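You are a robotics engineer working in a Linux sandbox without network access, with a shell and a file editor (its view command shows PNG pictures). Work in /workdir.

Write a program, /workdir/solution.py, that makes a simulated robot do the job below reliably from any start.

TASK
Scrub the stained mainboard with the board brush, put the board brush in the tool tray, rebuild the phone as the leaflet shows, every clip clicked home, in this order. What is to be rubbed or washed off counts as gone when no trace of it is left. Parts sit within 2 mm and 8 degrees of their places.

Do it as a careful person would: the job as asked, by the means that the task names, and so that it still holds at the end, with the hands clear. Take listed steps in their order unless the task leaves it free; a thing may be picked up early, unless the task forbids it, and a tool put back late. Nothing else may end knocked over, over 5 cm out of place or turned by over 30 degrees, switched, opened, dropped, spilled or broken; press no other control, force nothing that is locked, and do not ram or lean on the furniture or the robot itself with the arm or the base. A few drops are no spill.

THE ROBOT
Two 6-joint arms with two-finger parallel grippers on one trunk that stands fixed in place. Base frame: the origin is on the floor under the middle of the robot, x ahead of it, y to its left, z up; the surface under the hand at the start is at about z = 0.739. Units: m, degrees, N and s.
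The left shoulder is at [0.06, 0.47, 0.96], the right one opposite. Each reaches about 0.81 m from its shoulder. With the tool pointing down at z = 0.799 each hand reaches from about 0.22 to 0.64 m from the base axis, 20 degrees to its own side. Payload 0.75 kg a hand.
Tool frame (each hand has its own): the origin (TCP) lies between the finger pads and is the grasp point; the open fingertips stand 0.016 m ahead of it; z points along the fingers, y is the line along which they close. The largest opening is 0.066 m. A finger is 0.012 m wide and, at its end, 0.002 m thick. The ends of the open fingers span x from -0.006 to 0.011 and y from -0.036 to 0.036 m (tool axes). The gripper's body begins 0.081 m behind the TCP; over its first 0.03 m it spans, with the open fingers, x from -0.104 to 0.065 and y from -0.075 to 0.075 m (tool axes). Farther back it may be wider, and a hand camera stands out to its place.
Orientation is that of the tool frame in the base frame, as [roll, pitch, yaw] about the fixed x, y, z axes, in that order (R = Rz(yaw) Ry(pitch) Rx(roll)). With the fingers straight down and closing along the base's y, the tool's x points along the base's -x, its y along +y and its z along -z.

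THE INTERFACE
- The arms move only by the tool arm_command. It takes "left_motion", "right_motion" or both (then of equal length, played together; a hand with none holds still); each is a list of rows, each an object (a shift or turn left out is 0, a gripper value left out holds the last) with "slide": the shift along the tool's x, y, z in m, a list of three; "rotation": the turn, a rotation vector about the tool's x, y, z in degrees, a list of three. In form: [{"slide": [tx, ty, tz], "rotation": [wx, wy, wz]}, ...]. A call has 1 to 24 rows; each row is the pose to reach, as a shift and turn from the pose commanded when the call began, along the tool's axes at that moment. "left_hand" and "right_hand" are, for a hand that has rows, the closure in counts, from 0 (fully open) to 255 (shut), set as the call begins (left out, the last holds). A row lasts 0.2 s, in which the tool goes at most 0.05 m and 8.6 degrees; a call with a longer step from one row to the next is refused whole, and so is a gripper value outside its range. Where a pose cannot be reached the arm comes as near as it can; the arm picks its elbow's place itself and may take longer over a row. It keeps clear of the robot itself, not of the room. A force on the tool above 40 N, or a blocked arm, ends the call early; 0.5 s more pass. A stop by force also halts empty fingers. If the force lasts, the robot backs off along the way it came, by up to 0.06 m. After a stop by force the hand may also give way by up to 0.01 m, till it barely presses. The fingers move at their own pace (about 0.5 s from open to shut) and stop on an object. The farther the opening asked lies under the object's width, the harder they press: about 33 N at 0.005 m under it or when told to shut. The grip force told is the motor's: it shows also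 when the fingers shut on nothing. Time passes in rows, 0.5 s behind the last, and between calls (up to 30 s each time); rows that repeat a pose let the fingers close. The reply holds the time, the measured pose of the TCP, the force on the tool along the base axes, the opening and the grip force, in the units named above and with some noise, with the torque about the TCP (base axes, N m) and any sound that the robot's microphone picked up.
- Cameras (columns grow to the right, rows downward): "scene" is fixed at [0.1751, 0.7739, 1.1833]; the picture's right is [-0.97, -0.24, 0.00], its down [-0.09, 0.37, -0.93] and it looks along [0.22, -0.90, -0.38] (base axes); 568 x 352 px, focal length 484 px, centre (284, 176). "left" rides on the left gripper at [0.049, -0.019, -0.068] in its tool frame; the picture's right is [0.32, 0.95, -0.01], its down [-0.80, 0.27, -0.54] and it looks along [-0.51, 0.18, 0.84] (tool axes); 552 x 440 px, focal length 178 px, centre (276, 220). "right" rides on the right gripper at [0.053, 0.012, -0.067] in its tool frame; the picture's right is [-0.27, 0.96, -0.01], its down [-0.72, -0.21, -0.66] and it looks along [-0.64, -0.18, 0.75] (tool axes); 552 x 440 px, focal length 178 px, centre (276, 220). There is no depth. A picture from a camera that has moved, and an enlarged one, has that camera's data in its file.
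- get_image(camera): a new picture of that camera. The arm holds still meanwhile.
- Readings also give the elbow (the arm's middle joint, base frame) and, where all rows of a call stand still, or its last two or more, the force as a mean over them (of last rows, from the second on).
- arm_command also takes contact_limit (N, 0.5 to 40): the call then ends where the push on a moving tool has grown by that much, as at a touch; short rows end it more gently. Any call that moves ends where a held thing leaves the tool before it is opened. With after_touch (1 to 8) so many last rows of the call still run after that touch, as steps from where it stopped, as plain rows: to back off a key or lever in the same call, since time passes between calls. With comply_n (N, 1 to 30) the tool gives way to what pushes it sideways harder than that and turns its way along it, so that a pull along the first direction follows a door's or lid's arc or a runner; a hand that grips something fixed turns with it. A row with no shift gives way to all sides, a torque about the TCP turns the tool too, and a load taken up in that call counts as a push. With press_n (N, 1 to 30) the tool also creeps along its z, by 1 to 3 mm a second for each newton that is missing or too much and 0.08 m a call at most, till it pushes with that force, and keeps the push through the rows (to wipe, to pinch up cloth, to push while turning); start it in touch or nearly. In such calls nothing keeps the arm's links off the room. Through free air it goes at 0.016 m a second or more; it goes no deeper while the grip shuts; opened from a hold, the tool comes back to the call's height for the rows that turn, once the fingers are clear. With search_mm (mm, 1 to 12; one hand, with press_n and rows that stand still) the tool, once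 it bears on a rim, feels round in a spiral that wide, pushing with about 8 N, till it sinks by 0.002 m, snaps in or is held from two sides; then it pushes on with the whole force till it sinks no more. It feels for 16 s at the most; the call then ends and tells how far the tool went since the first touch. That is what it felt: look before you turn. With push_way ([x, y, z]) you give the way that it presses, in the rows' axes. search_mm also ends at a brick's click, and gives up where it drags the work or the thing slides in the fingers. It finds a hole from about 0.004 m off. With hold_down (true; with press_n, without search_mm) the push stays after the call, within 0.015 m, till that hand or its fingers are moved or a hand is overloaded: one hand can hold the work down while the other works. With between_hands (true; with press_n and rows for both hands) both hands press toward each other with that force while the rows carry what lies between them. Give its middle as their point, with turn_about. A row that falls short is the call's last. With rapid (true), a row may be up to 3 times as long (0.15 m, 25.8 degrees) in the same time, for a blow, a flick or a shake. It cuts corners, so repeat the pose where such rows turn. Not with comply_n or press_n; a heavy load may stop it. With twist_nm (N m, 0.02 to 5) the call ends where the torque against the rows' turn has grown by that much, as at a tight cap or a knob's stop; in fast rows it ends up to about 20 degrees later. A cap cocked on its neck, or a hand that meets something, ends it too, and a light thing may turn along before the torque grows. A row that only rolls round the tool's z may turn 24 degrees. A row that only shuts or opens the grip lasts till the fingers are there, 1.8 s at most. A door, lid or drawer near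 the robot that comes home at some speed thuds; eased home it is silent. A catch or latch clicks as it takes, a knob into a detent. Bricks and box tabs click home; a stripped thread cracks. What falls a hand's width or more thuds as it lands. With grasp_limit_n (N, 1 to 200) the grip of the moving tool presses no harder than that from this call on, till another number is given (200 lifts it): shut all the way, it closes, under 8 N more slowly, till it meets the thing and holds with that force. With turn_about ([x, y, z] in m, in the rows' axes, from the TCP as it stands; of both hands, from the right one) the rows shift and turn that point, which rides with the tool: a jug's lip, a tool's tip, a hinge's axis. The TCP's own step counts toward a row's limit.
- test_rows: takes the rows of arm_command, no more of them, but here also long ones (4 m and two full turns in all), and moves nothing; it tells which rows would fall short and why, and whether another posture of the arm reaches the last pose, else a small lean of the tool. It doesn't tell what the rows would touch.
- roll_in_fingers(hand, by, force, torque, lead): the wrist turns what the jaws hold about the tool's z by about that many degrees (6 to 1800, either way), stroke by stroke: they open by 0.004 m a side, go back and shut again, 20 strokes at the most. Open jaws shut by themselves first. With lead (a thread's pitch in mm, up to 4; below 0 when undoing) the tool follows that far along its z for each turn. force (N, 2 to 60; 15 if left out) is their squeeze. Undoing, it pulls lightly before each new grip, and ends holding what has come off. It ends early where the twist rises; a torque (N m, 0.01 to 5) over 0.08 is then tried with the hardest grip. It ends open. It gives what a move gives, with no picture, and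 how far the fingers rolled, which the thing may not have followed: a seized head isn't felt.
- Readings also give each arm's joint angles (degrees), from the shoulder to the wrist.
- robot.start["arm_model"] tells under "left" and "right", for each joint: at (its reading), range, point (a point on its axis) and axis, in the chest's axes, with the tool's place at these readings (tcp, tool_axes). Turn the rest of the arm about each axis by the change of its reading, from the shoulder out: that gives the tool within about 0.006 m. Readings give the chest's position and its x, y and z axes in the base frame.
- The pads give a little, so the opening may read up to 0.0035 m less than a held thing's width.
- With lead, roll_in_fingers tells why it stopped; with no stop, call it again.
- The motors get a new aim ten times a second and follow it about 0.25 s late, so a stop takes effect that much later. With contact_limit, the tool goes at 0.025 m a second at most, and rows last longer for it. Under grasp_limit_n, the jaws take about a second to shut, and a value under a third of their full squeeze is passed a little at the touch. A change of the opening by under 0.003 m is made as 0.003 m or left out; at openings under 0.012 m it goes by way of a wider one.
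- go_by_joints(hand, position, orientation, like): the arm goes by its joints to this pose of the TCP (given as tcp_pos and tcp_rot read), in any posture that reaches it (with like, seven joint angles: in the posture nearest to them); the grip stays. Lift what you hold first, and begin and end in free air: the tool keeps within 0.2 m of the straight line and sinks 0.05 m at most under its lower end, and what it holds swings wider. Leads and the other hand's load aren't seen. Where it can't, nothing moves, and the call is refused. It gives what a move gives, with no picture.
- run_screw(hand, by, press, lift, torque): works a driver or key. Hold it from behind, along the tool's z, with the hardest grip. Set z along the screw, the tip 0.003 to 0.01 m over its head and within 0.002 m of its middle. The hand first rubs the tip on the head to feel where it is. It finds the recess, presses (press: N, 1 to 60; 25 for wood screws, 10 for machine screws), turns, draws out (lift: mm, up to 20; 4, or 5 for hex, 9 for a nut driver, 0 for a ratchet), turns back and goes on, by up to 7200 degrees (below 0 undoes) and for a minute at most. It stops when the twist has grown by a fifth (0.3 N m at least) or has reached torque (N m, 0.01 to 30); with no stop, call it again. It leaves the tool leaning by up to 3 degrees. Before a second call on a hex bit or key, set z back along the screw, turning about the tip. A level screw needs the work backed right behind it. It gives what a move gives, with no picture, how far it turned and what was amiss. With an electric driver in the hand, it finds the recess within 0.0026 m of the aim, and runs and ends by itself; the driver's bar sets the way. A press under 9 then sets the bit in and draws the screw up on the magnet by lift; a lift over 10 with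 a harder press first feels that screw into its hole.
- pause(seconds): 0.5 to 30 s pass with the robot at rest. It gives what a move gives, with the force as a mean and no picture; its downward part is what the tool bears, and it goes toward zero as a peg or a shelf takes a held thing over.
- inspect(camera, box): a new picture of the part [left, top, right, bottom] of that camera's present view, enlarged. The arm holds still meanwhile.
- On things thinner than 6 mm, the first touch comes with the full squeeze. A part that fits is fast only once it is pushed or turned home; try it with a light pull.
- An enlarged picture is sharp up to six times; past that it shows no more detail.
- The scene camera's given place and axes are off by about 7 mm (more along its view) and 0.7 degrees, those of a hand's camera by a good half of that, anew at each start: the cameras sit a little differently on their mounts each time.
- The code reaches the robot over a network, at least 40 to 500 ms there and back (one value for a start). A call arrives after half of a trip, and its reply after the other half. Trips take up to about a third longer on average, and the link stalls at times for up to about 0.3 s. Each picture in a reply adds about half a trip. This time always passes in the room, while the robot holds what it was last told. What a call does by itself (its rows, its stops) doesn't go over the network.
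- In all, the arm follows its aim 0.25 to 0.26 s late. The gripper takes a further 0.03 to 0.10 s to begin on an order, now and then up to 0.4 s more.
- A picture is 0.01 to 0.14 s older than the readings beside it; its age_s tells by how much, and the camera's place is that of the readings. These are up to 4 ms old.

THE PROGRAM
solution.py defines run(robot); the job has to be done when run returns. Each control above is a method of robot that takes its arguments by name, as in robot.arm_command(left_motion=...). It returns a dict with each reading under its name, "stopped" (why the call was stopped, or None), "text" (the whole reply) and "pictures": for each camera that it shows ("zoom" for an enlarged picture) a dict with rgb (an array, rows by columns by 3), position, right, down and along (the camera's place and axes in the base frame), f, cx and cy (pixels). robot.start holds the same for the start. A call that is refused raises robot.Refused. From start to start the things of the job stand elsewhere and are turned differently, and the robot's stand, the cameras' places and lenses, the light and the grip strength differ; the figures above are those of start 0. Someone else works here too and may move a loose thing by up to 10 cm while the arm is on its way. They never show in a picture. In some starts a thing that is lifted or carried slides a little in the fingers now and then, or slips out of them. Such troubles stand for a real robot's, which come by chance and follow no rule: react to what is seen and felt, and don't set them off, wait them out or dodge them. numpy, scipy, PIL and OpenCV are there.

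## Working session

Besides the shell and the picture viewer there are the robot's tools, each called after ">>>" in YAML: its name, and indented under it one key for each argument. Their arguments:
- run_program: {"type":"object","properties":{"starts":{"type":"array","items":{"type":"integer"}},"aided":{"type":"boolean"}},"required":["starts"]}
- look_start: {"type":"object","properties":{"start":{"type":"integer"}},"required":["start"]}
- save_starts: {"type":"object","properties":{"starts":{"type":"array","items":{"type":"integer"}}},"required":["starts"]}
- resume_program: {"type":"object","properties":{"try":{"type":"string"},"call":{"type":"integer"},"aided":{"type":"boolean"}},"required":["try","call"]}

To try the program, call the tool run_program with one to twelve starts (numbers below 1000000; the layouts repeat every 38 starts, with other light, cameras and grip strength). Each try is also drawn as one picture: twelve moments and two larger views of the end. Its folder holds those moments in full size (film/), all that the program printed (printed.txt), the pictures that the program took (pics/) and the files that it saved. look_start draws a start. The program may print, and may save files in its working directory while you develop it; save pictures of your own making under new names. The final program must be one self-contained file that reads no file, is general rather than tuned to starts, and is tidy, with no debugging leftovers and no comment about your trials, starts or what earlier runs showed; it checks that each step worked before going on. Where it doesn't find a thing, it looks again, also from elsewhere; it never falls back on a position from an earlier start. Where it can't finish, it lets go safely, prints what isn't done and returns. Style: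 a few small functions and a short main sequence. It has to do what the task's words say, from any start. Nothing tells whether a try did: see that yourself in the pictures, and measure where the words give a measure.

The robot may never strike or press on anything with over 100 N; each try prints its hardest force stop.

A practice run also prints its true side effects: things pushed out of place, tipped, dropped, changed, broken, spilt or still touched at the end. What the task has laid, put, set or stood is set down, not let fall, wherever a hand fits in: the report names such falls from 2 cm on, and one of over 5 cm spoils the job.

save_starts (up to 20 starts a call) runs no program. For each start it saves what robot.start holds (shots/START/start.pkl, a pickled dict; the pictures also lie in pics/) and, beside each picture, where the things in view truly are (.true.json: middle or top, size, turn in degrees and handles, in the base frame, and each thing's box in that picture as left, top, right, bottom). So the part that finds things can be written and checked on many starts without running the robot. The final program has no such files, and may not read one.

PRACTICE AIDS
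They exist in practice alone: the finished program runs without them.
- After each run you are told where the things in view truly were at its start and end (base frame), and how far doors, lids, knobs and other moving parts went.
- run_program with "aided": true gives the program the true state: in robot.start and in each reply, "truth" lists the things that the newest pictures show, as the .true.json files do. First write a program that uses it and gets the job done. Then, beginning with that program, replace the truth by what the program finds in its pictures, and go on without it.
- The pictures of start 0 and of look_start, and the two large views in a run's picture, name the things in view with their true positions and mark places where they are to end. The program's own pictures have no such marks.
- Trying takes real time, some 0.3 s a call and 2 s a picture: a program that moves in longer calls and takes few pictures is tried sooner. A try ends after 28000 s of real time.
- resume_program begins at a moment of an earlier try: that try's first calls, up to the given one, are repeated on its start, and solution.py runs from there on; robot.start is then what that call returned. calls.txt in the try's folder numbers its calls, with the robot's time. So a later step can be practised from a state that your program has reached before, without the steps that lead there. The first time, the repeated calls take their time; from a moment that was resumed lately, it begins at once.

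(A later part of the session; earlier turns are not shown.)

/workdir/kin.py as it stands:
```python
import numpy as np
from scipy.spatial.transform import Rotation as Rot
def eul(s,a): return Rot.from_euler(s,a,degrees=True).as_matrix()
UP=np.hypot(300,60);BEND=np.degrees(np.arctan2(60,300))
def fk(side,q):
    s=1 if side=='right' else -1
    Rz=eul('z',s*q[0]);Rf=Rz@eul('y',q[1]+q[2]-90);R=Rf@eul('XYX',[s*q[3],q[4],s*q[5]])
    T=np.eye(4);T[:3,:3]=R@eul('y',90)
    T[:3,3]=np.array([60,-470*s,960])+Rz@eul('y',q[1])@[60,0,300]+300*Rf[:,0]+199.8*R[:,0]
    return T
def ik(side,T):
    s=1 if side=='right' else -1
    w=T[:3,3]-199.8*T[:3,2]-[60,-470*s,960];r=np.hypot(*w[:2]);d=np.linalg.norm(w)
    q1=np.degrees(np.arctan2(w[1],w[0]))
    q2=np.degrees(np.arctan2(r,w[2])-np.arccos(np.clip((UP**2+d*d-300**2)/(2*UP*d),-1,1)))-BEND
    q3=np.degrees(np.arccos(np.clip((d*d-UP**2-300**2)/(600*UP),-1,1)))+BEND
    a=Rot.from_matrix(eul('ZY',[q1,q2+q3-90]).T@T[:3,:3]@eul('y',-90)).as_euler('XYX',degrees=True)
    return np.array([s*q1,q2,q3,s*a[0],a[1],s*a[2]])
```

```bash
cd /workdir
cat > lib1.py <<'E'
import numpy as np, time, pickle
from scipy.spatial.transform import Rotation as Rot
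np.set_printoptions(precision=2,suppress=True,linewidth=170)
inv=np.linalg.inv
def eul(s,a): return Rot.from_euler(s,a,degrees=True).as_matrix()
def pose(p=(0,0,0),R=None,yaw=0):
    T=np.eye(4);T[:3,:3]=eul('z',yaw) if R is None else R;T[:3,3]=p;return T
def app(T,P): return np.asarray(P)@T[:3,:3].T+T[:3,3]
def rv(R): return Rot.from_matrix(R[:3,:3]).as_rotvec(degrees=True)
def campose(p): return pose(p['position']*1000,Rot.from_matrix(np.stack([p['right'],p['down'],p['along']],1)).as_matrix())
def aim(yaw,lean=0): return eul('z',yaw)@eul('y',180-lean)
def jac(side,q):
    T=fk(side,q);J=np.zeros((6,6))
    for j in range(6):
        U=fk(side,q+np.eye(6)[j]*.01);J[:,j]=np.r_[U[:3,3]-T[:3,3],rv(U[:3,:3]@T[:3,:3].T)]/.01
    return J
LOG=[];MOVES=[]
class Arm:
    def __init__(s,robot,side):
        s.robot=robot;s.side=side;s.take(robot.start)
        s.lead=np.array([[-.3,-2.0,-.9,-.2,-.3,-.4],[.3,-.65,0,.2,.05,.4]])
        s.X=inv(s.T)@campose(robot.start['pictures'][side])
        s.sync(pose(s.T[:3,3],aim(0)))
    def sync(s,T):
        s.take(s.robot.go_by_joints(hand=s.side,position=list(T[:3,3]/1000),orientation=list(Rot.from_matrix(T[:3,:3]).as_euler('xyz',degrees=True))));s.qc=ik(s.side,T)
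    def take(s,r):
        s.r=r;g=lambda k:np.array(r[s.side+'_'+k])
        T=pose(g('tcp_pos')*1000,eul('xyz',g('tcp_rot')));q=np.delete(g('joint angles'),2);s.raw=(T,q)
        U=fk(s.side,q);s.J=jac(s.side,q);w=1/np.array([.12,.12,.12,.06,.06,.06])
        s.q=q+np.linalg.lstsq(np.vstack([s.J*w[:,None],np.eye(6)/.04]),np.r_[np.r_[T[:3,3]-U[:3,3],rv(T[:3,:3]@U[:3,:3].T)]*w,np.zeros(6)],rcond=None)[0]
        s.T=fk(s.side,s.q);s.F=g('contact_force');s.M=g('moment');s.open=g('opening')*1000
        return r
    def play(s,qs,grip=None,**kw):
        C=inv(fk(s.side,s.qc));rows=[]
        for q in qs:
            D=C@fk(s.side,q);rows.append({'slide':list(D[:3,3]/1000),'rotation':list(rv(D))})
        kw[s.side+'_motion']=rows
        if grip is not None: kw[s.side+'_hand']=grip
        r=s.take(s.robot.arm_command(**kw));s.qc=qs[-1]
        MOVES.append((s.side,s.qc,s.q,s.F,s.M,s.raw,r['time_s']))
        if r['stopped']: print('STOP',r['text'])
        return r
    def follow(s,path,**kw):
        q=s.q.copy();qc=s.qc.copy();out=[];way=np.zeros(6,int)
        for p in path:
            d=p-q;m=np.abs(d)>[.008,.008,.012,.1,.1,.1];way[m]=np.sign(d[m])
            qc=np.where(m,p+np.where(d>0,s.lead[1],s.lead[0]),qc);qc[1]=min(qc[1],69.95);q=np.where(m,p,q);out.append(qc)
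        for i in range(0,len(out),24): s.play(out[i:i+24],**kw)
        for j in np.flatnonzero(way): s.lead[int(way[j]>0),j]=s.qc[j]-s.q[j]
    def go(s,T,tol=None,step=35):
        d=T[:3,3]-s.T[:3,3];w=rv(T[:3,:3]@s.T[:3,:3].T)
        n=int(max(np.linalg.norm(d)/step,np.linalg.norm(w)/6.5))+1
        ts=np.r_[np.arange(1,n)/n,1-.4/n,1-.1/n,1]
        lead=s.lead.copy()
        s.follow([ik(s.side,pose(s.T[:3,3]+t*d,Rot.from_rotvec(w*t,degrees=True).as_matrix()@s.T[:3,:3])) for t in ts])
        errs=[]
        for it in range(10 if tol else 0):
            e=T[:3,3]-s.T[:3,3];errs.append(np.linalg.norm(e))
            if errs[-1]<tol: break
            dq=ik(s.side,T)-s.q;dq[3:]*=np.abs(dq[3:])>.4
            dq[:3]=np.linalg.solve(s.J[:3,:3],e-s.J[:3,3:]@dq[3:])
            s.follow([s.q+dq])
        if tol: print('go',np.array(errs),s.lead[:,:3].ravel())
    def zoom(s,X,size):
        p=s.robot.start['pictures'][s.side];C=app(inv(s.T@s.X),X);u=C[:2]/C[2]*p['f']+[276,220]
        k=np.clip(440*C[2]/p['f']/size,1,6);h=np.array([276,220])/k;u=np.clip(u,h,[552,440]-h)
        return s.robot.inspect(camera=s.side,box=[float(v) for v in np.r_[u-h,u+h]])['pictures']['zoom']
    def pic(s): return s.robot.get_image(camera=s.side)['pictures'][s.side]
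def keep(tag,A,pic,**k): LOG.append(dict(tag=tag,side=A.side,p=A.T[:3,3]/1000,R=A.T[:3,:3],Tt=A.T,q=A.q,open=A.open,pic=pic,**k))
def dump(name): pickle.dump(LOG,open(name,'wb'));pickle.dump(MOVES,open('moves.pkl','wb'))
E
cat kin.py lib1.py > solution.py; cat >> solution.py <<'E'
def run(robot):
  try:
    TR={t['name']:t for t in robot.start['truth']}
    L=Arm(robot,'left');R=Arm(robot,'right')
    def view(A,c,yaw,lean,dist,tol=None):
        S=np.array([60,470 if A.side=='left' else -470]);rad=np.degrees(np.arctan2(*(c[:2]-S)[::-1]))
        T=pose(c,aim(rad+yaw,lean))@pose([-8,0,-dist])
        while ik(A.side,T)[1]>67: T[:2,3]-=5*np.array([np.cos(np.radians(rad)),np.sin(np.radians(rad))])
        A.go(T,tol)
    for A,names in ((L,['stained mainboard','charging board','loudspeaker','fingerprint sensor','selfie camera','earpiece','coin motor','main camera','wide camera','board brush','phone frame']),(R,['flat battery','link ribbon','board shield','camera bezel','back cover','phone frame'])):
      for k,(yaw,lean) in enumerate(((0,10),(-120,0),(-30,-10),(60,15),(150,-10))):
        for n in names[::1 if k%2==0 else -1]:
            if n not in TR: continue
            c=np.array(TR[n]['centre'])*1000;sz=max(TR[n]['size'])*1000
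            view(A,c,yaw,lean,55 if sz<100 else 90,0.25 if k<2 else None)
            r=robot.get_image(camera=A.side);TR.update({t['name']:t for t in r['truth']})
            keep(((n,k,A.side),0),A,r['pictures'][A.side],truth=TR[n])
            for x in ((0,) if sz<100 else (-50,0,50)):
                keep(((n,k,A.side),1),A,A.zoom(app(pose(c,yaw=TR[n]['yaw']),[x,0,0]),min(sz*1.2+20,105)))
      c=np.array(TR['charging board' if A is L else 'link ribbon']['centre'])*1000
      view(A,c,0,0,90)
      for g in (0,64,128,192,224,255):
        A.play([A.qc]*3,grip=g);print(g,A.open)
        keep((('fingers',g,A.side),0),A,A.pic())
        for y in (-1,1): keep((('fingers',g,A.side),1),A,A.zoom(app(A.T,[0,y*A.open/2,8]),35))
      A.play([A.qc]*3,grip=128)
      A.go(pose([380,300 if A is L else -300,900],aim(0)))
    pickle.dump(TR,open('truth.pkl','wb'))
  finally: dump('parts.pkl')
E
```

```text
(no output)
```

>>> run_program:
  starts: [36]
  aided: true

```text
start 36: the program crashed; ended at 108 s after 146 calls; force stops 0; side effects: none; picture: runs/009_start36/film.png
truly, at the start (base frame, m): board brush middle [0.294, 0.141, 0.752], turned -71.0 degrees; stained mainboard middle [0.403, 0.383, 0.759], turned -81.0 degrees; tool tray top [0.35, -0.09, 0.748], turned -78.0 degrees; charging board middle [0.458, 0.316, 0.759], turned -66.0 degrees; flat battery middle [0.532, -0.136, 0.759], turned 81.0 degrees; wide camera middle [0.373, 0.448, 0.757], turned 52.0 degrees; loudspeaker middle [0.395, 0.308, 0.759], turned -56.0 degrees; link ribbon middle [0.453, -0.137, 0.758], turned 93.0 degrees; board shield middle [0.494, -0.242, 0.758], turned 88.0 degrees; fingerprint sensor middle [0.401, 0.251, 0.758], turned -81.0 degrees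; back cover middle [0.614, -0.186, 0.761], turned 83.0 degrees; camera bezel middle [0.551, -0.243, 0.758], turned 85.0 degrees; tool tray middle [0.35, -0.09, 0.755], turned -78.0 degrees; phone frame middle [0.474, 0.069, 0.769], turned -105.0 degrees; phone jig middle [0.474, 0.069, 0.757], turned -105.0 degrees; small parts tray middle [0.456, 0.341, 0.752], turned -81.0 degrees
truly, at the end (base frame, m): board brush middle [0.294, 0.141, 0.752], turned -71.0 degrees; stained mainboard middle [0.403, 0.383, 0.759], turned -81.0 degrees; tool tray top [0.35, -0.09, 0.748], turned -78.0 degrees; charging board middle [0.458, 0.316, 0.759], turned -66.0 degrees; flat battery middle [0.532, -0.136, 0.759], turned 81.0 degrees; link ribbon middle [0.453, -0.137, 0.758], turned 93.0 degrees; board shield middle [0.494, -0.242, 0.758], turned 88.0 degrees; fingerprint sensor middle [0.401, 0.251, 0.758], turned -81.0 degrees; back cover middle [0.614, -0.186, 0.761], turned 83.0 degrees; camera bezel middle [0.551, -0.243, 0.758], turned 85.0 degrees; phone frame middle [0.474, 0.069, 0.769], turned -105.0 degrees; phone jig middle [0.474, 0.069, 0.757], turned -105.0 degrees; tool tray middle [0.35, -0.09, 0.755], turned -78.0 degrees; small parts tray middle [0.456, 0.341, 0.752], turned -81.0 degrees; phone leaflet middle [0.74, 0.105, 0.877], turned -77.0 degrees; large parts tray middle [0.541, -0.187, 0.753], turned -87.0 degrees
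go [2.18 1.08 0.37 2.78 3.07 1.36 1.85 1.78 0.36 0.72] [-0.15 -1.38 -0.53  0.26 -0.31 -0.08]
go [3.29 0.57 0.19] [-0.15 -1.43 -0.91  0.25 -0.28 -0.08]
go [1.17 1.68 1.1  1.55 1.09 0.69 1.57 2.52 0.8  0.7 ] [-0.19 -1.35 -1.01  0.25 -0.19 -0.04]
go [1.66 0.77 1.3  0.73 3.02 1.64 0.95 0.9  0.8  0.97] [-0.31 -1.41 -0.84  0.24 -0.36 -0.35]
go [2.83 1.11 0.61 0.82 0.9  1.48 1.76 1.91 2.17 1.46] [-0.33 -1.86 -0.81  0.36 -0.37 -0.31]
go [1.97 1.89 1.52 0.78 0.44 0.77 0.97 0.91 1.39 0.53] [-0.21 -2.05 -0.91  0.29 -0.41 -0.01]
go [2.85 1.95 1.99 1.61 1.56 2.23 2.03 2.2  2.29 3.35] [-0.17 -1.75 -0.93  0.31 -0.46  0.07]
go [1.41 3.54 3.44 0.75 1.57 0.83 1.02 2.77 1.13 2.76] [-0.27 -2.33 -1.32  0.29 -0.51 -0.42]
go [10.4   3.43  1.12  1.53  5.36  1.95  1.92  0.98  1.16  0.52] [-0.38 -1.26 -1.01  0.3  -0.18 -0.18]
go [1.45 1.42 0.46 0.42 0.83 0.55 0.35 0.24] [-0.24 -1.57 -0.85  0.32 -0.34  0.13]
go [3.26 0.23] [-0.39 -1.57 -1.31  0.32 -0.46  0.13]
go [1.68 8.74 3.16 3.52 0.85 3.53 2.59 4.56 7.47 2.52] [-0.33 -1.96 -1.01  0.17 -0.41 -0.66]
Traceback (most recent call last):
  File "solution.py", line 103, in run
    view(A,c,yaw,lean,55 if sz<100 else 90,0.25 if k<2 else None)
    ~~~~^^^^^^^^^^^^^^^^^^^^^^^^^^^^^^^^^^^^^^^^^^^^^^^^^^^^^^^^^
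  File "solution.py", line 97, in view
    A.go(T,tol)
    ~~~~^^^^^^^
  File "solution.py", line 80, in go
    s.follow([s.q+dq])
    ~~~~~~~~^^^^^^^^^^
  File "solution.py", line 66, in follow
    for i in range(0,len(out),24): s.play(out[i:i+24],**kw)
                                   ~~~~~~^^^^^^^^^^^^^^^^^^
  File "solution.py", line 57, in play
    r=s.take(s.robot.arm_command(**kw));s.qc=qs[-1]
             ~~~~~~~~~~~~~~~~~~~^^^^^^
Refused: row 1 steps farther than a row can; nothing moved
```

```bash
cd /workdir; python3 -c "
import pickle,numpy as np
np.set_printoptions(precision=2,suppress=True,linewidth=190,floatmode='fixed',sign=' ')
M=pickle.load(open('runs/009_start36/moves.pkl','rb'))
for a,b in zip(M[:46],M[1:]):
    print('dqc',np.clip(b[1]-a[1],-9,9)[[0,1,2,4]],'dq',np.clip(b[2]-a[2],-9,9)[[0,1,2,4]],'lead',(b[1]-b[2])[[0,1,2,4]],round(b[6]-a[6],1))
print(M[-1][1:3],M[-2][1:3])
exec(open('kin.py').read());exec(open('lib1.py').read())
X=np.array([m[1]-m[2] for m in M[:-3]]);Y=[]
for m in M[:-3]:
    J=jac(m[0],m[2]);Y.append(J[:3].T@m[3]/1000*57.3+J[3:].T@m[4])
Y=np.array(Y)
for j in range(6):
    p=np.polyfit(X[:,j],Y[:,j],1);print(j,p,np.std(np.polyval(p,X[:,j])-Y[:,j]))
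"
```

```text
dqc [ 0.57  0.31  0.00  0.00] dq [ 0.26  0.26 -0.01 -0.13] lead [ 0.12 -0.27 -0.01 -0.14] 0.8
dqc [-0.42  0.02  0.07  0.00] dq [-0.01  0.05  0.05  0.05] lead [-0.29 -0.30  0.02 -0.20] 0.7
dqc [-0.06 -1.71  0.00  0.00] dq [-0.20 -0.49 -0.02  0.37] lead [-0.15 -1.52  0.03 -0.57] 0.8
dqc [ 0.00  1.80 -1.12  0.00] dq [-0.03  0.72 -0.47 -0.38] lead [-0.12 -0.44 -0.62 -0.19] 0.7
dqc [ 0.29 -1.32  1.13  0.00] dq [ 0.03 -0.25  0.31  0.06] lead [ 0.15 -1.51  0.19 -0.25] 0.8
dqc [ 0.00  1.10  0.14  0.00] dq [-0.02  0.05  0.25  0.23] lead [ 0.17 -0.46  0.08 -0.48] 0.9
dqc [ 0.01  0.04 -0.94  0.00] dq [-0.01 -0.03 -0.40 -0.01] lead [ 0.19 -0.40 -0.46 -0.47] 0.8
dqc [ 0.05  0.06  0.71  0.00] dq [ 0.02  0.01  0.32 -0.38] lead [ 0.22 -0.35 -0.06 -0.09] 0.7
dqc [ 0.02 -1.21  0.06  0.00] dq [-0.01 -0.18  0.08  0.09] lead [ 0.25 -1.38 -0.08 -0.18] 0.8
dqc [ 0.03  1.18 -0.44  0.00] dq [ 0.01  0.12  0.01  0.19] lead [ 0.26 -0.31 -0.53 -0.37] 0.8
dqc [ 7.00  9.00 -9.00  7.37] dq [ 7.05  9.00 -9.00  6.72] lead [ 0.21 -0.29 -1.02  0.28] 1.7
dqc [ 0.06 -1.13 -0.36  0.00] dq [-0.01  0.01 -0.55  0.46] lead [ 0.28 -1.43 -0.84 -0.18] 0.7
dqc [ 0.05  1.21 -0.09  0.00] dq [ 0.08  0.06 -0.01 -0.18] lead [ 0.25 -0.28 -0.91  0.00] 0.8
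dqc [ 4.54 -8.67  9.00 -5.73] dq [ 4.65 -7.50  9.00 -5.50] lead [ 0.14 -1.45  0.06 -0.23] 1.5
dqc [-0.40 -0.03  0.16  0.00] dq [-0.00 -0.08  0.23 -0.08] lead [-0.26 -1.40 -0.02 -0.15] 0.7
dqc [-0.11  1.15 -0.92  0.00] dq [-0.03  0.00 -0.01 -0.03] lead [-0.34 -0.25 -0.94 -0.12] 0.8
dqc [-0.17  0.02  0.00  0.00] dq [-0.18  0.09 -0.32  0.20] lead [-0.33 -0.32 -0.62 -0.32] 0.8
dqc [ 0.48 -1.10  0.79  0.00] dq [ 0.06 -0.01  0.09  0.00] lead [ 0.09 -1.41  0.08 -0.32] 0.7
dqc [ 0.11 -0.01  0.10  0.00] dq [ 0.02  0.01  0.05  0.00] lead [ 0.18 -1.43  0.13 -0.33] 0.8
dqc [ 0.09 -0.02  0.05  0.00] dq [ 0.13 -0.02  0.07  0.01] lead [ 0.14 -1.43  0.11 -0.33] 0.7
dqc [-0.58  0.00 -1.07  0.00] dq [-0.25  0.02 -0.29 -0.10] lead [-0.19 -1.44 -0.68 -0.23] 0.8
dqc [ 0.40 -0.02  1.11  0.00] dq [ 0.10 -0.12  0.47 -0.10] lead [ 0.11 -1.35 -0.04 -0.13] 0.7
dqc [ 0.08  1.08 -0.73  0.00] dq [ 0.01  0.01  0.03 -0.40] lead [ 0.19 -0.28 -0.81  0.27] 0.8
dqc [ 0.08  0.08 -0.21  0.55] dq [ 0.02 -0.02 -0.01  0.51] lead [ 0.25 -0.19 -1.01  0.31] 0.8
dqc [ 6.91  4.73 -7.84  3.04] dq [ 6.90  4.83 -7.71  2.88] lead [ 0.26 -0.29 -1.15  0.46] 1.5
dqc [ 0.13 -1.20 -0.05  0.00] dq [ 0.20  0.01 -0.32  0.49] lead [ 0.19 -1.50 -0.88 -0.03] 0.7
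dqc [-0.49 -0.02 -0.01  0.00] dq [-0.01 -0.00 -0.25  0.24] lead [-0.29 -1.51 -0.64 -0.27] 0.8
dqc [-0.09 -0.11  1.03 -0.53] dq [-0.09 -0.17  0.72 -0.98] lead [-0.29 -1.45 -0.33  0.18] 0.8
dqc [-0.01  1.22 -0.60  0.69] dq [-0.17  0.01  0.08  0.47] lead [-0.13 -0.23 -1.01  0.40] 0.7
dqc [ 0.43  0.08 -0.40  0.00] dq [-0.01  0.20 -0.48  0.43] lead [ 0.30 -0.36 -0.93 -0.03] 0.8
dqc [ 0.10 -1.23  0.71 -0.28] dq [ 0.13 -0.00 -0.05 -0.03] lead [ 0.28 -1.59 -0.17 -0.27] 0.7
dqc [ 0.02 -0.14  0.16 -0.45] dq [-0.01 -0.16  0.04 -0.36] lead [ 0.30 -1.57 -0.05 -0.36] 0.8
dqc [ 0.03  1.26  0.07  0.00] dq [ 0.09  0.04  0.28 -0.32] lead [ 0.24 -0.36 -0.25 -0.04] 0.8
dqc [-0.50 -1.30 -0.70  0.00] dq [-0.03 -0.00 -0.11 -0.00] lead [-0.23 -1.65 -0.84 -0.04] 0.8
dqc [-0.12 -0.08  0.68  0.00] dq [-0.04 -0.33  0.19 -0.31] lead [-0.31 -1.41 -0.35  0.28] 0.7
dqc [-9.00  9.00 -9.00  9.00] dq [-9.00  9.00 -9.00  9.00] lead [-0.30 -0.27 -1.24  0.34] 2.1
dqc [ 0.61  0.10 -0.43  0.00] dq [ 0.02  0.10 -0.47  0.36] lead [ 0.28 -0.27 -1.19 -0.01] 0.8
dqc [ 0.06 -1.16  0.92 -0.76] dq [-0.00 -0.00  0.06 -0.46] lead [ 0.35 -1.43 -0.34 -0.31] 0.8
dqc [ 0.07 -0.03  0.04  0.00] dq [ 0.13 -0.02  0.20 -0.31] lead [ 0.29 -1.43 -0.49 -0.00] 0.7
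dqc [-0.65 -0.10  0.05  0.00] dq [-0.03 -0.01  0.06 -0.23] lead [-0.33 -1.53 -0.50  0.23] 0.8
dqc [-0.02  1.27 -0.94  0.71] dq [-0.01  0.11 -0.20  0.72] lead [-0.34 -0.37 -1.24  0.22] 0.7
dqc [ 0.64 -1.22 -0.13  0.00] dq [-0.01 -0.00 -0.56  0.44] lead [ 0.31 -1.59 -0.81 -0.22] 0.8
dqc [-0.68 -0.10  0.82 -0.66] dq [ 0.01  0.02  0.43 -1.05] lead [-0.38 -1.70 -0.42  0.17] 0.7
dqc [-0.02 -0.11  0.08  0.54] dq [-0.06  0.02  0.03  1.00] lead [-0.33 -1.83 -0.37 -0.29] 0.8
dqc [ 0.69 -0.13  0.05 -0.05] dq [-0.01 -0.06  0.00 -0.10] lead [ 0.36 -1.91 -0.32 -0.24] 0.7
dqc [ 0.00 -0.07  0.05 -0.42] dq [ 0.01 -0.12  0.03 -0.28] lead [ 0.35 -1.86 -0.31 -0.37] 0.8
(array([  55.75,   18.11,  105.99,   -0.08,   52.90, -118.63]), array([  48.82,   27.52,   92.33,   -0.55,   58.65, -118.77])) (array([  45.06,   52.00,   43.89,    0.01,   83.11, -119.01]), array([  44.89,   52.42,   44.90,   -0.20,   82.84, -119.00]))
0 [-0.90 -0.01] 0.25035490639664
1 [-0.81 -0.39] 0.9318150865792844
2 [-3.68 -1.78] 1.2090824840944419
3 [-0.08 -0.02] 0.1164759874356206
4 [ 2.03  0.09] 1.3309322683300635
5 [-0.08 -0.01] 0.060131867446204246
```

```bash
cd /workdir; cat kin.py lib1.py > solution.py; cat >> solution.py <<'E'
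def run(robot):
  try:
    A=Arm(robot,'right');rng=np.random.default_rng(0)
    T=pose([470,-60,830],aim(40,10))
    A.go(T,step=25);q0=ik('right',T);mid=np.array([0,-1.2,-.5,0,-.05,0]);c=q0+mid
    tip=lambda:app(A.T,[0,0,16])
    for amp,prof in ((2,(1,1,0)),(3,(1,1,.5,0))):
      for js in ([0],[2],[3],[4],[0,1,2,3,4,5]):
        m=np.zeros(6);m[js]=1;b=m*amp*np.array([.6,-1,-.7,1,1,1]);E=[]
        if len(js)>1: b*=.8
        for i in range(7):
            d=m*rng.uniform(-.15,.15,6)
            A.play([c+d+b*k for k in prof]);E.append(np.r_[A.qc-A.q,tip()-app(fk('right',A.qc-mid),[0,0,16])])
        print('brisk',amp,js,np.mean(E[1:],0)[:6],np.std(E[1:],0))
    E=[]
    for i in range(7):
        U=pose(rng.uniform(-1,1,3))@T
        A.play([ik('right',pose([0,0,h])@U)+mid for h in (35,35,20,10,0)]);E.append(np.r_[A.qc-A.q,tip()-app(U,[0,0,16])])
    print('vert',np.mean(E[1:],0)[:6],np.std(E[1:],0))
    for j,amps in ((0,(.3,.35,.4,.45,.5,.6,.7)),(1,(.7,.8,.9,1,1.1,1.2,1.4)),(2,(.6,.7,.8,.9,1,1.1,1.3)),(3,(.3,.4,.5,.6,.7,.8,1)),(4,(.3,.4,.5,.6,.7,.8,1))):
      for sg in (1,-1):
        out=[];oth=[]
        for a in amps:
            q=A.q.copy();e=np.eye(6)[j];p=tip()
            A.play([q+mid+sg*a*e,q+mid]);Jt=A.J[:3,j];d=tip()-p
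            out.append(d@Jt/np.linalg.norm(Jt));oth.append(np.linalg.norm(d-Jt*(d@Jt)/(Jt@Jt)))
        print('pulse',j,sg,np.array(out),np.array(oth))
  finally: dump('parts.pkl')
E
```

```text
(no output)
```

>>> run_program:
  starts: [36,7]
  aided: true

```text
start 36: the program ran to its end; ended at 171 s after 149 calls; force stops 0; side effects: none; picture: runs/010_start36/film.png
truly, at the start (base frame, m): board brush middle [0.294, 0.141, 0.752], turned -71.0 degrees; stained mainboard middle [0.403, 0.383, 0.759], turned -81.0 degrees; tool tray top [0.35, -0.09, 0.748], turned -78.0 degrees; charging board middle [0.458, 0.316, 0.759], turned -66.0 degrees; flat battery middle [0.532, -0.136, 0.759], turned 81.0 degrees; wide camera middle [0.373, 0.448, 0.757], turned 52.0 degrees; loudspeaker middle [0.395, 0.308, 0.759], turned -56.0 degrees; link ribbon middle [0.453, -0.137, 0.758], turned 93.0 degrees; board shield middle [0.494, -0.242, 0.758], turned 88.0 degrees; fingerprint sensor middle [0.401, 0.251, 0.758], turned -81.0 degrees; back cover middle [0.614, -0.186, 0.761], turned 83.0 degrees; camera bezel middle [0.551, -0.243, 0.758], turned 85.0 degrees; tool tray middle [0.35, -0.09, 0.755], turned -78.0 degrees; phone frame middle [0.474, 0.069, 0.769], turned -105.0 degrees; phone jig middle [0.474, 0.069, 0.757], turned -105.0 degrees; small parts tray middle [0.456, 0.341, 0.752], turned -81.0 degrees
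truly, at the end (base frame, m): board brush middle [0.294, 0.141, 0.752], turned -71.0 degrees; stained mainboard middle [0.403, 0.383, 0.759], turned -81.0 degrees; tool tray top [0.35, -0.09, 0.748], turned -78.0 degrees; charging board middle [0.458, 0.316, 0.759], turned -66.0 degrees; flat battery middle [0.532, -0.136, 0.759], turned 81.0 degrees; wide camera middle [0.373, 0.448, 0.757], turned 52.0 degrees; loudspeaker middle [0.395, 0.308, 0.759], turned -56.0 degrees; link ribbon middle [0.453, -0.137, 0.758], turned 93.0 degrees; board shield middle [0.494, -0.242, 0.758], turned 88.0 degrees; fingerprint sensor middle [0.401, 0.251, 0.758], turned -81.0 degrees; back cover middle [0.614, -0.186, 0.761], turned 83.0 degrees; camera bezel middle [0.551, -0.243, 0.758], turned 85.0 degrees; tool tray middle [0.35, -0.09, 0.755], turned -78.0 degrees; phone frame middle [0.474, 0.069, 0.769], turned -105.0 degrees; phone jig middle [0.474, 0.069, 0.757], turned -105.0 degrees; large parts tray middle [0.541, -0.187, 0.753], turned -87.0 degrees
brisk 2 [0] [-0.31 -1.05 -0.41 -0.11  0.04  0.19] [0.06 0.01 0.03 0.14 0.2  0.03 0.66 0.8  0.24]
brisk 2 [2] [-0.26 -1.05 -0.45 -0.04  0.12  0.05] [0.01 0.02 0.17 0.07 0.12 0.05 0.38 0.47 1.06]
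brisk 2 [3] [-0.23 -1.05 -0.69 -0.22  0.06  0.  ] [0.03 0.01 0.1  0.11 0.18 0.09 0.63 0.49 0.55]
brisk 2 [4] [-0.21 -1.05 -0.71 -0.14 -0.4   0.11] [0.01 0.02 0.01 0.14 0.17 0.03 0.38 0.62 0.16]
brisk 2 [0, 1, 2, 3, 4, 5] [-0.36 -0.75 -0.14 -0.22 -0.18 -0.4 ] [0.07 0.16 0.36 0.11 0.23 0.14 1.14 0.54 1.85]
brisk 3 [0] [-0.17 -0.97 -0.69 -0.05  0.19 -0.04] [0.06 0.01 0.08 0.11 0.09 0.13 0.54 0.4  0.43]
brisk 3 [2] [-0.12 -0.98  0.18 -0.04 -0.13  0.03] [0.01 0.03 0.24 0.06 0.19 0.01 0.5  0.57 1.45]
brisk 3 [3] [-0.12 -1.02 -0.52 -0.26 -0.2   0.03] [0.01 0.01 0.06 0.1  0.17 0.01 0.57 0.61 0.45]
brisk 3 [4] [-0.11 -1.02 -0.38 -0.03 -0.31  0.03] [0.01 0.01 0.07 0.07 0.29 0.01 0.68 0.82 0.32]
brisk 3 [0, 1, 2, 3, 4, 5] [-0.12 -0.53 -0.12 -0.3  -0.31 -0.25] [0.1  0.21 0.46 0.1  0.23 0.17 1.01 0.9  0.79]
vert [-0.1  -0.53 -0.15 -0.27 -0.3   0.21] [0.03 0.07 0.18 0.   0.12 0.05 0.34 0.35 0.44]
pulse 0 1 [-0.06  0.06 -0.08 -0.    0.41  0.05  0.6 ] [0.79 0.05 0.05 0.45 0.31 1.09 0.4 ]
pulse 0 -1 [-0.06 -0.    0.06  0.04 -0.2  -0.15 -1.12] [0.39 0.19 0.05 0.29 0.84 0.2  0.77]
pulse 1 1 [0.31 1.45 0.75 0.22 0.2  0.81 1.15] [1.44 1.78 0.48 0.89 0.61 0.96 0.38]
pulse 1 -1 [-0.07 -0.01  0.24  0.55 -0.22  0.93 -1.96] [0.34 0.13 0.65 0.33 0.1  1.18 0.71]
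pulse 2 1 [4.07 4.94 0.3  1.09 0.35 2.68 3.28] [0.5  0.18 0.49 0.96 0.45 0.74 0.71]
pulse 2 -1 [ 0.72 -1.01 -0.65 -0.13 -1.13 -1.66 -3.28] [0.41 0.82 0.95 0.67 0.84 0.34 0.25]
pulse 3 1 [0.01 0.   0.61 0.7  0.69 0.69 1.56] [0.43 0.91 0.59 0.86 0.69 1.61 0.2 ]
pulse 3 -1 [-0.15 -0.    0.    0.   -0.41 -0.04 -1.31] [0.01 0.1  0.   0.   0.1  0.38 0.27]
pulse 4 1 [0.37 1.   1.07 1.9  0.72 0.85 1.09] [0.24 0.21 0.1  0.41 0.06 0.42 0.34]
pulse 4 -1 [-0.19 -0.81 -1.02 -0.67 -0.75 -1.43 -0.58] [0.   0.23 0.38 1.41 0.07 0.4  0.16]

start 7: the program ran to its end; ended at 172 s after 149 calls; force stops 0; side effects: none; picture: runs/010_start7/film.png
truly, at the start (base frame, m): board brush middle [0.303, 0.071, 0.754], turned -95.0 degrees; stained mainboard middle [0.486, 0.209, 0.761], turned -96.0 degrees; tool tray top [0.279, -0.234, 0.75], turned -103.0 degrees; charging board middle [0.517, 0.129, 0.762], turned -83.0 degrees; flat battery middle [0.432, -0.315, 0.762], turned 90.0 degrees; main camera middle [0.602, -0.024, 0.75], turned 107.0 degrees; wide camera middle [0.391, 0.341, 0.75], turned 104.0 degrees; loudspeaker middle [0.455, 0.14, 0.762], turned -120.0 degrees; link ribbon middle [0.358, -0.316, 0.76], turned -91.0 degrees; board shield middle [0.385, -0.425, 0.76], turned -87.0 degrees; fingerprint sensor middle [0.45, 0.083, 0.761], turned -96.0 degrees; back cover middle [0.506, -0.369, 0.763], turned 73.0 degrees; camera bezel middle [0.443, -0.425, 0.761], turned 93.0 degrees; phone frame middle [0.473, -0.094, 0.771], turned -88.0 degrees; phone jig middle [0.473, -0.094, 0.76], turned -88.0 degrees; tool tray middle [0.279, -0.234, 0.756], turned -103.0 degrees
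truly, at the end (base frame, m): board brush middle [0.303, 0.071, 0.754], turned -95.0 degrees; stained mainboard middle [0.486, 0.209, 0.761], turned -96.0 degrees; tool tray top [0.279, -0.234, 0.75], turned -103.0 degrees; earpiece middle [0.587, 0.068, 0.761], turned -96.0 degrees; coin motor middle [0.525, 0.073, 0.761], turned -106.0 degrees; charging board middle [0.517, 0.129, 0.762], turned -83.0 degrees; flat battery middle [0.432, -0.315, 0.762], turned 90.0 degrees; main camera middle [0.602, -0.024, 0.75], turned 107.0 degrees; wide camera middle [0.391, 0.341, 0.75], turned 104.0 degrees; selfie camera middle [0.594, 0.12, 0.762], turned -118.0 degrees; loudspeaker middle [0.455, 0.14, 0.762], turned -120.0 degrees; board shield middle [0.385, -0.425, 0.76], turned -87.0 degrees; fingerprint sensor middle [0.45, 0.083, 0.761], turned -96.0 degrees; camera bezel middle [0.443, -0.425, 0.761], turned 93.0 degrees; phone frame middle [0.473, -0.094, 0.771], turned -88.0 degrees; phone jig middle [0.473, -0.094, 0.76], turned -88.0 degrees
brisk 2 [0] [-0.3  -1.43 -0.15 -0.1  -0.36  0.15] [0.13 0.01 0.1  0.08 0.32 0.07 1.51 0.89 0.57]
brisk 2 [2] [-0.28 -1.41 -0.14  0.02 -0.15 -0.1 ] [0.01 0.01 0.43 0.04 0.33 0.04 0.73 0.94 2.17]
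brisk 2 [3] [-0.22 -1.43 -0.34 -0.27 -0.23  0.09] [0.04 0.01 0.09 0.05 0.11 0.12 0.41 0.57 0.48]
brisk 2 [4] [-0.16 -1.41 -0.4  -0.02 -0.72  0.04] [0.01 0.01 0.09 0.06 0.15 0.04 0.53 0.47 0.52]
brisk 2 [0, 1, 2, 3, 4, 5] [-0.34 -0.67 -0.25 -0.23 -0.25 -0.18] [0.13 0.22 0.62 0.12 0.39 0.14 2.14 0.53 1.82]
brisk 3 [0] [-0.15 -1.09 -0.29  0.03 -0.12  0.05] [0.11 0.12 0.14 0.13 0.21 0.1  0.88 0.79 1.64]
brisk 3 [2] [-0.2  -1.18  0.15  0.04 -0.28 -0.05] [0.01 0.01 0.32 0.06 0.18 0.09 0.74 0.87 1.75]
brisk 3 [3] [-0.16 -1.17 -0.27 -0.29 -0.36  0.06] [0.   0.01 0.07 0.08 0.15 0.04 0.21 0.57 0.32]
brisk 3 [4] [-0.17 -1.16 -0.36  0.02 -0.48 -0.01] [0.01 0.01 0.08 0.05 0.28 0.08 0.78 0.88 0.46]
brisk 3 [0, 1, 2, 3, 4, 5] [-0.24 -0.71  0.22 -0.18 -0.44 -0.3 ] [0.12 0.29 0.47 0.07 0.19 0.21 0.94 1.63 0.46]
vert [-0.08 -0.63  0.13 -0.33 -0.5   0.26] [0.04 0.19 0.25 0.01 0.11 0.04 0.41 0.54 0.94]
pulse 0 1 [-0.54 -0.22 -0.11  0.12  0.    0.06  0.52] [1.86 1.48 1.48 0.88 0.68 0.11 2.69]
pulse 0 -1 [-0.39  0.13 -0.   -0.07  0.   -0.06 -0.8 ] [0.99 1.33 0.55 0.05 0.   0.2  0.54]
pulse 1 1 [ 0.31 -0.19 -1.39  1.68  0.39  1.08  3.21] [0.92 0.65 0.78 0.16 0.64 0.48 0.61]
pulse 1 -1 [ 0.14  0.03 -0.79 -0.64 -0.01  0.88  0.28] [0.8  0.32 0.33 1.48 0.47 0.45 0.49]
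pulse 2 1 [1.37 2.67 1.14 2.42 2.86 3.18 4.15] [0.46 0.75 1.   0.4  0.59 0.47 0.54]
pulse 2 -1 [ 0.01 -3.32 -3.95 -2.29 -4.2  -0.46 -3.36] [0.77 0.9  0.44 0.4  0.59 0.39 0.53]
pulse 3 1 [0.56 0.58 0.74 0.77 0.58 0.17 0.86] [1.56 0.11 0.34 1.23 0.1  0.27 0.9 ]
pulse 3 -1 [-0.14 -0.02 -0.   -0.99 -1.06 -0.24 -0.32] [0.71 0.18 0.09 0.8  1.15 0.57 0.9 ]
pulse 4 1 [1.04 0.87 0.11 1.98 0.41 1.19 0.51] [0.11 0.34 1.43 0.2  0.14 1.98 0.38]
pulse 4 -1 [ 0.33 -0.14 -1.8   1.02  1.33 -0.78 -0.93] [0.06 0.09 1.31 2.01 3.38 0.59 0.56]
```

```bash
cd /workdir; ls -la --time-style=full-iso runs/010_start*/{solution.py,moves.pkl}; python3 -c "
import pickle,numpy as np
np.set_printoptions(precision=2,suppress=True,linewidth=190,floatmode='fixed',sign=' ')
M=pickle.load(open('runs/010_start7/moves.pkl','rb'))
for i in list(range(1,15))+list(range(22,29))+list(range(71,78)):
    b=M[i];print(i,'qc',(b[1]-M[1][1])[:5],'q',(b[2]-M[1][1])[:5],'raw',(b[5][1]-M[1][1])[[2,4]],b[3].round(0),b[6])
"
```

```text
-rw-r--r-- 1 agent agent 76801 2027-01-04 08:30:42.125429372 +0000 runs/010_start36/moves.pkl
-rw-r--r-- 1 agent agent  6502 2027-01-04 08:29:15.592996050 +0000 runs/010_start36/solution.py
-rw-r--r-- 1 agent agent 76801 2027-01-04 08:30:46.176159020 +0000 runs/010_start7/moves.pkl
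-rw-r--r-- 1 agent agent  6502 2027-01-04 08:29:18.783535409 +0000 runs/010_start7/solution.py
1 qc [ 0.00  0.00  0.00  0.00  0.00] q [ 0.32  1.41  0.57  0.07 -0.02] raw [ 0.57 -0.05] [ 8.00  8.00 -0.00] 4.5
2 qc [-0.01  0.00  0.00  0.00  0.00] q [ 0.31  1.41  0.17  0.17  0.46] raw [ 0.17  0.45] [ 3.00  5.00 -1.00] 5.7
3 qc [ 0.07  0.00  0.00  0.00  0.00] q [ 0.49  1.43  0.19  0.07  0.78] raw [ 0.17  0.75] [-7.00 -6.00 -2.00] 6.8
4 qc [-0.10  0.00  0.00  0.00  0.00] q [ 0.22  1.42  0.08  0.04  0.08] raw [ 0.07  0.05] [ 6.00  7.00  1.00] 8.0
5 qc [-0.01  0.00  0.00  0.00  0.00] q [ 0.03  1.45  0.33  0.05 -0.18] raw [ 0.37 -0.15] [ 4.00  5.00 -1.00] 9.4
6 qc [ 0.02  0.00  0.00  0.00  0.00] q [ 0.34  1.42  0.15  0.02  0.55] raw [ 0.17  0.55] [-2.00 -2.00  0.00] 10.7
7 qc [-0.05  0.00  0.00  0.00  0.00] q [ 0.35  1.43  0.01  0.25  0.50] raw [-0.03  0.45] [-0.00 -0.00  0.00] 11.9
8 qc [-0.04  0.00 -0.03  0.00  0.00] q [ 0.25  1.41 -0.54  0.07  0.36] raw [-0.53  0.35] [ 3.00  4.00  1.00] 13.1
9 qc [-0.04  0.00  0.09  0.00  0.00] q [ 0.25  1.42  0.49 -0.03 -0.02] raw [ 0.47 -0.05] [ 8.00  8.00 -1.00] 14.2
10 qc [-0.04  0.00 -0.01  0.00  0.00] q [ 0.24  1.40  0.79 -0.06 -0.30] raw [ 0.77 -0.35] [ 9.00 10.00 -1.00] 15.4
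11 qc [-0.04  0.00 -0.12  0.00  0.00] q [ 0.25  1.42  0.00 -0.04  0.29] raw [-0.03  0.25] [ 6.00  8.00 -1.00] 16.5
12 qc [-0.04  0.00 -0.04  0.00  0.00] q [ 0.25  1.40  0.26 -0.05 -0.14] raw [ 0.27 -0.15] [ 8.00  9.00 -1.00] 17.7
13 qc [-0.04  0.00 -0.00  0.00  0.00] q [ 0.25  1.42 -0.49  0.05  0.59] raw [-0.53  0.55] [ 5.00  7.00  0.00] 18.9
14 qc [-0.04  0.00  0.08  0.00  0.00] q [ 0.23  1.43 -0.22  0.04  0.48] raw [-0.23  0.45] [ 6.00  8.00 -0.00] 20.1
22 qc [-0.04  0.00  0.00  0.00  0.03] q [ 0.12  1.42  0.38  0.06  0.68] raw [ 0.37  0.65] [-5.00 -5.00 -1.00] 29.4
23 qc [-0.04  0.00  0.00  0.00  0.10] q [ 0.13  1.42  0.29 -0.04  0.69] raw [ 0.27  0.65] [ 1.00  1.00 -1.00] 30.6
24 qc [-0.04  0.00  0.00  0.00  0.10] q [ 0.12  1.42  0.50 -0.07  0.80] raw [ 0.47  0.75] [-1.00  0.00 -2.00] 31.8
25 qc [-0.04  0.00  0.00  0.00 -0.03] q [ 0.13  1.41  0.50  0.03  0.70] raw [ 0.47  0.65] [-2.00 -1.00 -3.00] 32.9
26 qc [-0.04  0.00  0.00  0.00 -0.07] q [ 0.13  1.41  0.47  0.02  0.76] raw [ 0.47  0.75] [-4.00 -4.00 -1.00] 34.1
27 qc [-0.04  0.00  0.00  0.00 -0.04] q [ 0.11  1.43  0.38  0.05  0.47] raw [ 0.37  0.45] [ 0.00 -0.00 -1.00] 35.2
28 qc [-0.04  0.00  0.00  0.00 -0.07] q [ 0.10  1.39  0.28  0.12  0.90] raw [ 0.27  0.85] [-6.00 -5.00 -0.00] 36.4
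71 qc [-0.09 -0.12  0.12  0.01 -0.00] q [ 0.06  0.34  0.00  0.33  0.59] raw [-0.03  0.55] [ 1.00  2.00  3.00] 94.6
72 qc [ 0.02 -0.09  0.15 -0.01 -0.06] q [ 0.05  0.44  0.14  0.33  0.34] raw [ 0.17  0.35] [ 1.00  1.00  4.00] 96.2
73 qc [-0.03  0.20 -0.23 -0.00  0.03] q [ 0.05  0.84 -0.35  0.33  0.55] raw [-0.33  0.55] [-1.00 -0.00  3.00] 97.8
74 qc [-0.07 -0.01 -0.04  0.01  0.04] q [ 0.05  0.51  0.15  0.33  0.35] raw [ 0.17  0.35] [ 0.00  1.00  3.00] 99.3
75 qc [-0.06  0.06 -0.20  0.00  0.14] q [ 0.05  1.02 -0.68  0.33  0.71] raw [-0.73  0.65] [ 0.00  0.00  3.00] 100.9
76 qc [-0.05  0.03  0.03  0.00 -0.06] q [ 0.05  0.79 -0.40  0.33  0.57] raw [-0.43  0.55] [-0.00  1.00  4.00] 102.5
77 qc [ 0.03 -0.05  0.02 -0.01  0.03] q [ 0.06  0.31  0.08  0.33  0.58] raw [ 0.07  0.55] [ 1.00  0.00  4.00] 104.0
```

```bash
cd /workdir; cat kin.py lib1.py > solution.py; cat >> solution.py <<'E'
def run(robot):
  try:
    A=Arm(robot,'right');rng=np.random.default_rng(0)
    T=pose([470,-60,830],aim(40,10))
    A.go(T,step=25);q0=ik('right',T);mid=np.array([0,-1.1,-.35,0,-.15,0]);c=q0+mid
    tip=lambda:app(A.T,[0,0,16])
    def st(n,E): E=np.array(E);print(n,np.mean(E[1:],0)[:5],np.std(E[1:],0))
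    E=[]
    for i in range(8): A.play([c]);E.append(np.r_[A.qc-A.q,tip()])
    st('zero',E);print(np.array(E)[:,[2,4]].T)
    E=[]
    for i in range(6): A.take(robot.pause(seconds=1));E.append(np.r_[A.qc-A.q,tip()])
    st('pause',E)
    E=[]
    for i in range(6): A.play([c]*10);E.append(np.r_[A.qc-A.q,tip()])
    st('zero10',E)
    E=[]
    for i in range(8): A.play([c+[0,0,0,0,0,.3*(-1)**k] for k in range(6)]);E.append(np.r_[A.qc-A.q,tip()])
    st('roll',E)
    E=[]
    for i in range(8): A.play([c+[0,.3*(-1)**k,0,0,0,0] for k in range(6)]);E.append(np.r_[A.qc-A.q,tip()])
    st('j2wig',E)
    for name,hs in (('v1',[15,30]+list(np.linspace(30,0,22))),('v3',[15,30]+list(np.linspace(30,0,11))),('vs',[15,30]+list(15+15*np.cos(np.linspace(0,np.pi,11)))),('v6',[15,30]+list(np.linspace(30,0,6)))):
      E=[]
      for i in range(8):
        U=pose(rng.uniform(-1,1,3)*[0,0,1])@T
        A.play([ik('right',pose([0,0,h])@U)+mid for h in hs]);E.append(np.r_[A.qc-A.q,tip()-app(U,[0,0,16])])
      st(name,E)
    for j in (0,2,3,4):
     for n in (5,14):
      E=[]
      for i in range(7):
        d=rng.uniform(-.15,.15)
        A.play([c+np.eye(6)[j]*(h+d) for h in [.5,1]+list(np.linspace(1.5,0,n))]);E.append(np.r_[A.qc-A.q,tip()-app(fk('right',A.qc-mid),[0,0,16])])
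      st('ramp %d %d'%(j,n),E)
  finally: dump('parts.pkl')
E
```

```text
(no output)
```

>>> run_program:
  starts: [7]

```text
start 7: the program ran to its end; ended at 335 s after 126 calls; force stops 0; side effects: none; picture: runs/011_start7/film.png
truly, at the start (base frame, m): board brush middle [0.303, 0.071, 0.754], turned -95.0 degrees; stained mainboard middle [0.486, 0.209, 0.761], turned -96.0 degrees; tool tray top [0.279, -0.234, 0.75], turned -103.0 degrees; charging board middle [0.517, 0.129, 0.762], turned -83.0 degrees; flat battery middle [0.432, -0.315, 0.762], turned 90.0 degrees; main camera middle [0.602, -0.024, 0.75], turned 107.0 degrees; wide camera middle [0.391, 0.341, 0.75], turned 104.0 degrees; loudspeaker middle [0.455, 0.14, 0.762], turned -120.0 degrees; link ribbon middle [0.358, -0.316, 0.76], turned -91.0 degrees; board shield middle [0.385, -0.425, 0.76], turned -87.0 degrees; fingerprint sensor middle [0.45, 0.083, 0.761], turned -96.0 degrees; back cover middle [0.506, -0.369, 0.763], turned 73.0 degrees; camera bezel middle [0.443, -0.425, 0.761], turned 93.0 degrees; phone frame middle [0.473, -0.094, 0.771], turned -88.0 degrees; phone jig middle [0.473, -0.094, 0.76], turned -88.0 degrees; tool tray middle [0.279, -0.234, 0.756], turned -103.0 degrees
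truly, at the end (base frame, m): board brush middle [0.303, 0.071, 0.754], turned -95.0 degrees; stained mainboard middle [0.486, 0.209, 0.761], turned -96.0 degrees; tool tray top [0.279, -0.234, 0.75], turned -103.0 degrees; earpiece middle [0.587, 0.068, 0.761], turned -96.0 degrees; coin motor middle [0.525, 0.073, 0.761], turned -106.0 degrees; charging board middle [0.517, 0.129, 0.762], turned -83.0 degrees; flat battery middle [0.432, -0.315, 0.762], turned 90.0 degrees; main camera middle [0.602, -0.024, 0.75], turned 107.0 degrees; wide camera middle [0.391, 0.341, 0.75], turned 104.0 degrees; selfie camera middle [0.594, 0.12, 0.762], turned -118.0 degrees; loudspeaker middle [0.455, 0.14, 0.762], turned -120.0 degrees; board shield middle [0.385, -0.425, 0.76], turned -87.0 degrees; fingerprint sensor middle [0.45, 0.083, 0.761], turned -96.0 degrees; camera bezel middle [0.443, -0.425, 0.761], turned 93.0 degrees; phone frame middle [0.473, -0.094, 0.771], turned -88.0 degrees; phone jig middle [0.473, -0.094, 0.76], turned -88.0 degrees
zero [ 0.05 -1.11 -0.23 -0.16 -0.09] [0.   0.   0.   0.   0.   0.   0.   0.   0.04]
[[-0.22 -0.23 -0.23 -0.23 -0.23 -0.23 -0.23 -0.23]
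 [-0.08 -0.09 -0.09 -0.09 -0.09 -0.09 -0.09 -0.09]]
pause [ 0.05 -1.11 -0.23 -0.16 -0.09] [0. 0. 0. 0. 0. 0. 0. 0. 0.]
zero10 [ 0.05 -1.11 -0.23 -0.16 -0.09] [0. 0. 0. 0. 0. 0. 0. 0. 0.]
roll [ 0.06 -1.11 -0.46  0.24  0.08] [0.01 0.01 0.12 0.   0.11 0.04 0.26 0.39 0.65]
j2wig [ 0.06 -1.4  -0.37 -0.05 -0.28] [0.01 0.02 0.19 0.07 0.16 0.04 0.61 0.74 1.03]
v1 [ 0.05 -0.54 -0.25 -0.13 -0.11] [0.   0.21 0.29 0.   0.16 0.01 0.36 0.36 0.76]
v3 [ 0.06 -0.67 -0.02 -0.1  -0.18] [0.01 0.1  0.17 0.04 0.18 0.04 0.31 0.32 0.84]
vs [ 0.05 -0.71  0.08 -0.01 -0.39] [0.01 0.1  0.22 0.03 0.15 0.06 0.35 0.33 0.8 ]
v6 [ 0.05 -0.66  0.09  0.03 -0.42] [0.01 0.19 0.35 0.   0.2  0.   0.48 0.51 0.59]
ramp 0 5 [-0.31 -0.97 -0.48 -0.06  0.01] [0.09 0.09 0.21 0.07 0.18 0.07 0.78 0.87 1.61]
ramp 0 14 [-0.32 -1.04 -0.26 -0.04 -0.38] [0.08 0.02 0.14 0.08 0.26 0.11 0.58 0.41 0.8 ]
ramp 2 5 [-0.21 -1.05 -0.78 -0.01 -0.25] [0.01 0.01 0.38 0.04 0.18 0.05 0.96 1.07 1.9 ]
ramp 2 14 [-0.2  -1.06 -0.5  -0.08 -0.38] [0.01 0.02 0.22 0.09 0.22 0.13 0.85 0.7  1.11]
ramp 3 5 [-0.19 -1.04 -0.51 -0.23 -0.06] [0.01 0.01 0.03 0.12 0.12 0.03 0.32 0.49 0.18]
ramp 3 14 [-0.18 -1.06 -0.55 -0.31 -0.1 ] [0.01 0.01 0.11 0.06 0.2  0.04 0.37 0.62 0.56]
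ramp 4 5 [-0.2  -1.05 -0.41 -0.06 -0.4 ] [0.01 0.01 0.21 0.08 0.26 0.1  0.56 0.89 1.07]
ramp 4 14 [-0.18 -1.05 -0.4  -0.05 -0.22] [0.01 0.02 0.11 0.08 0.21 0.12 0.41 0.57 0.57]
```

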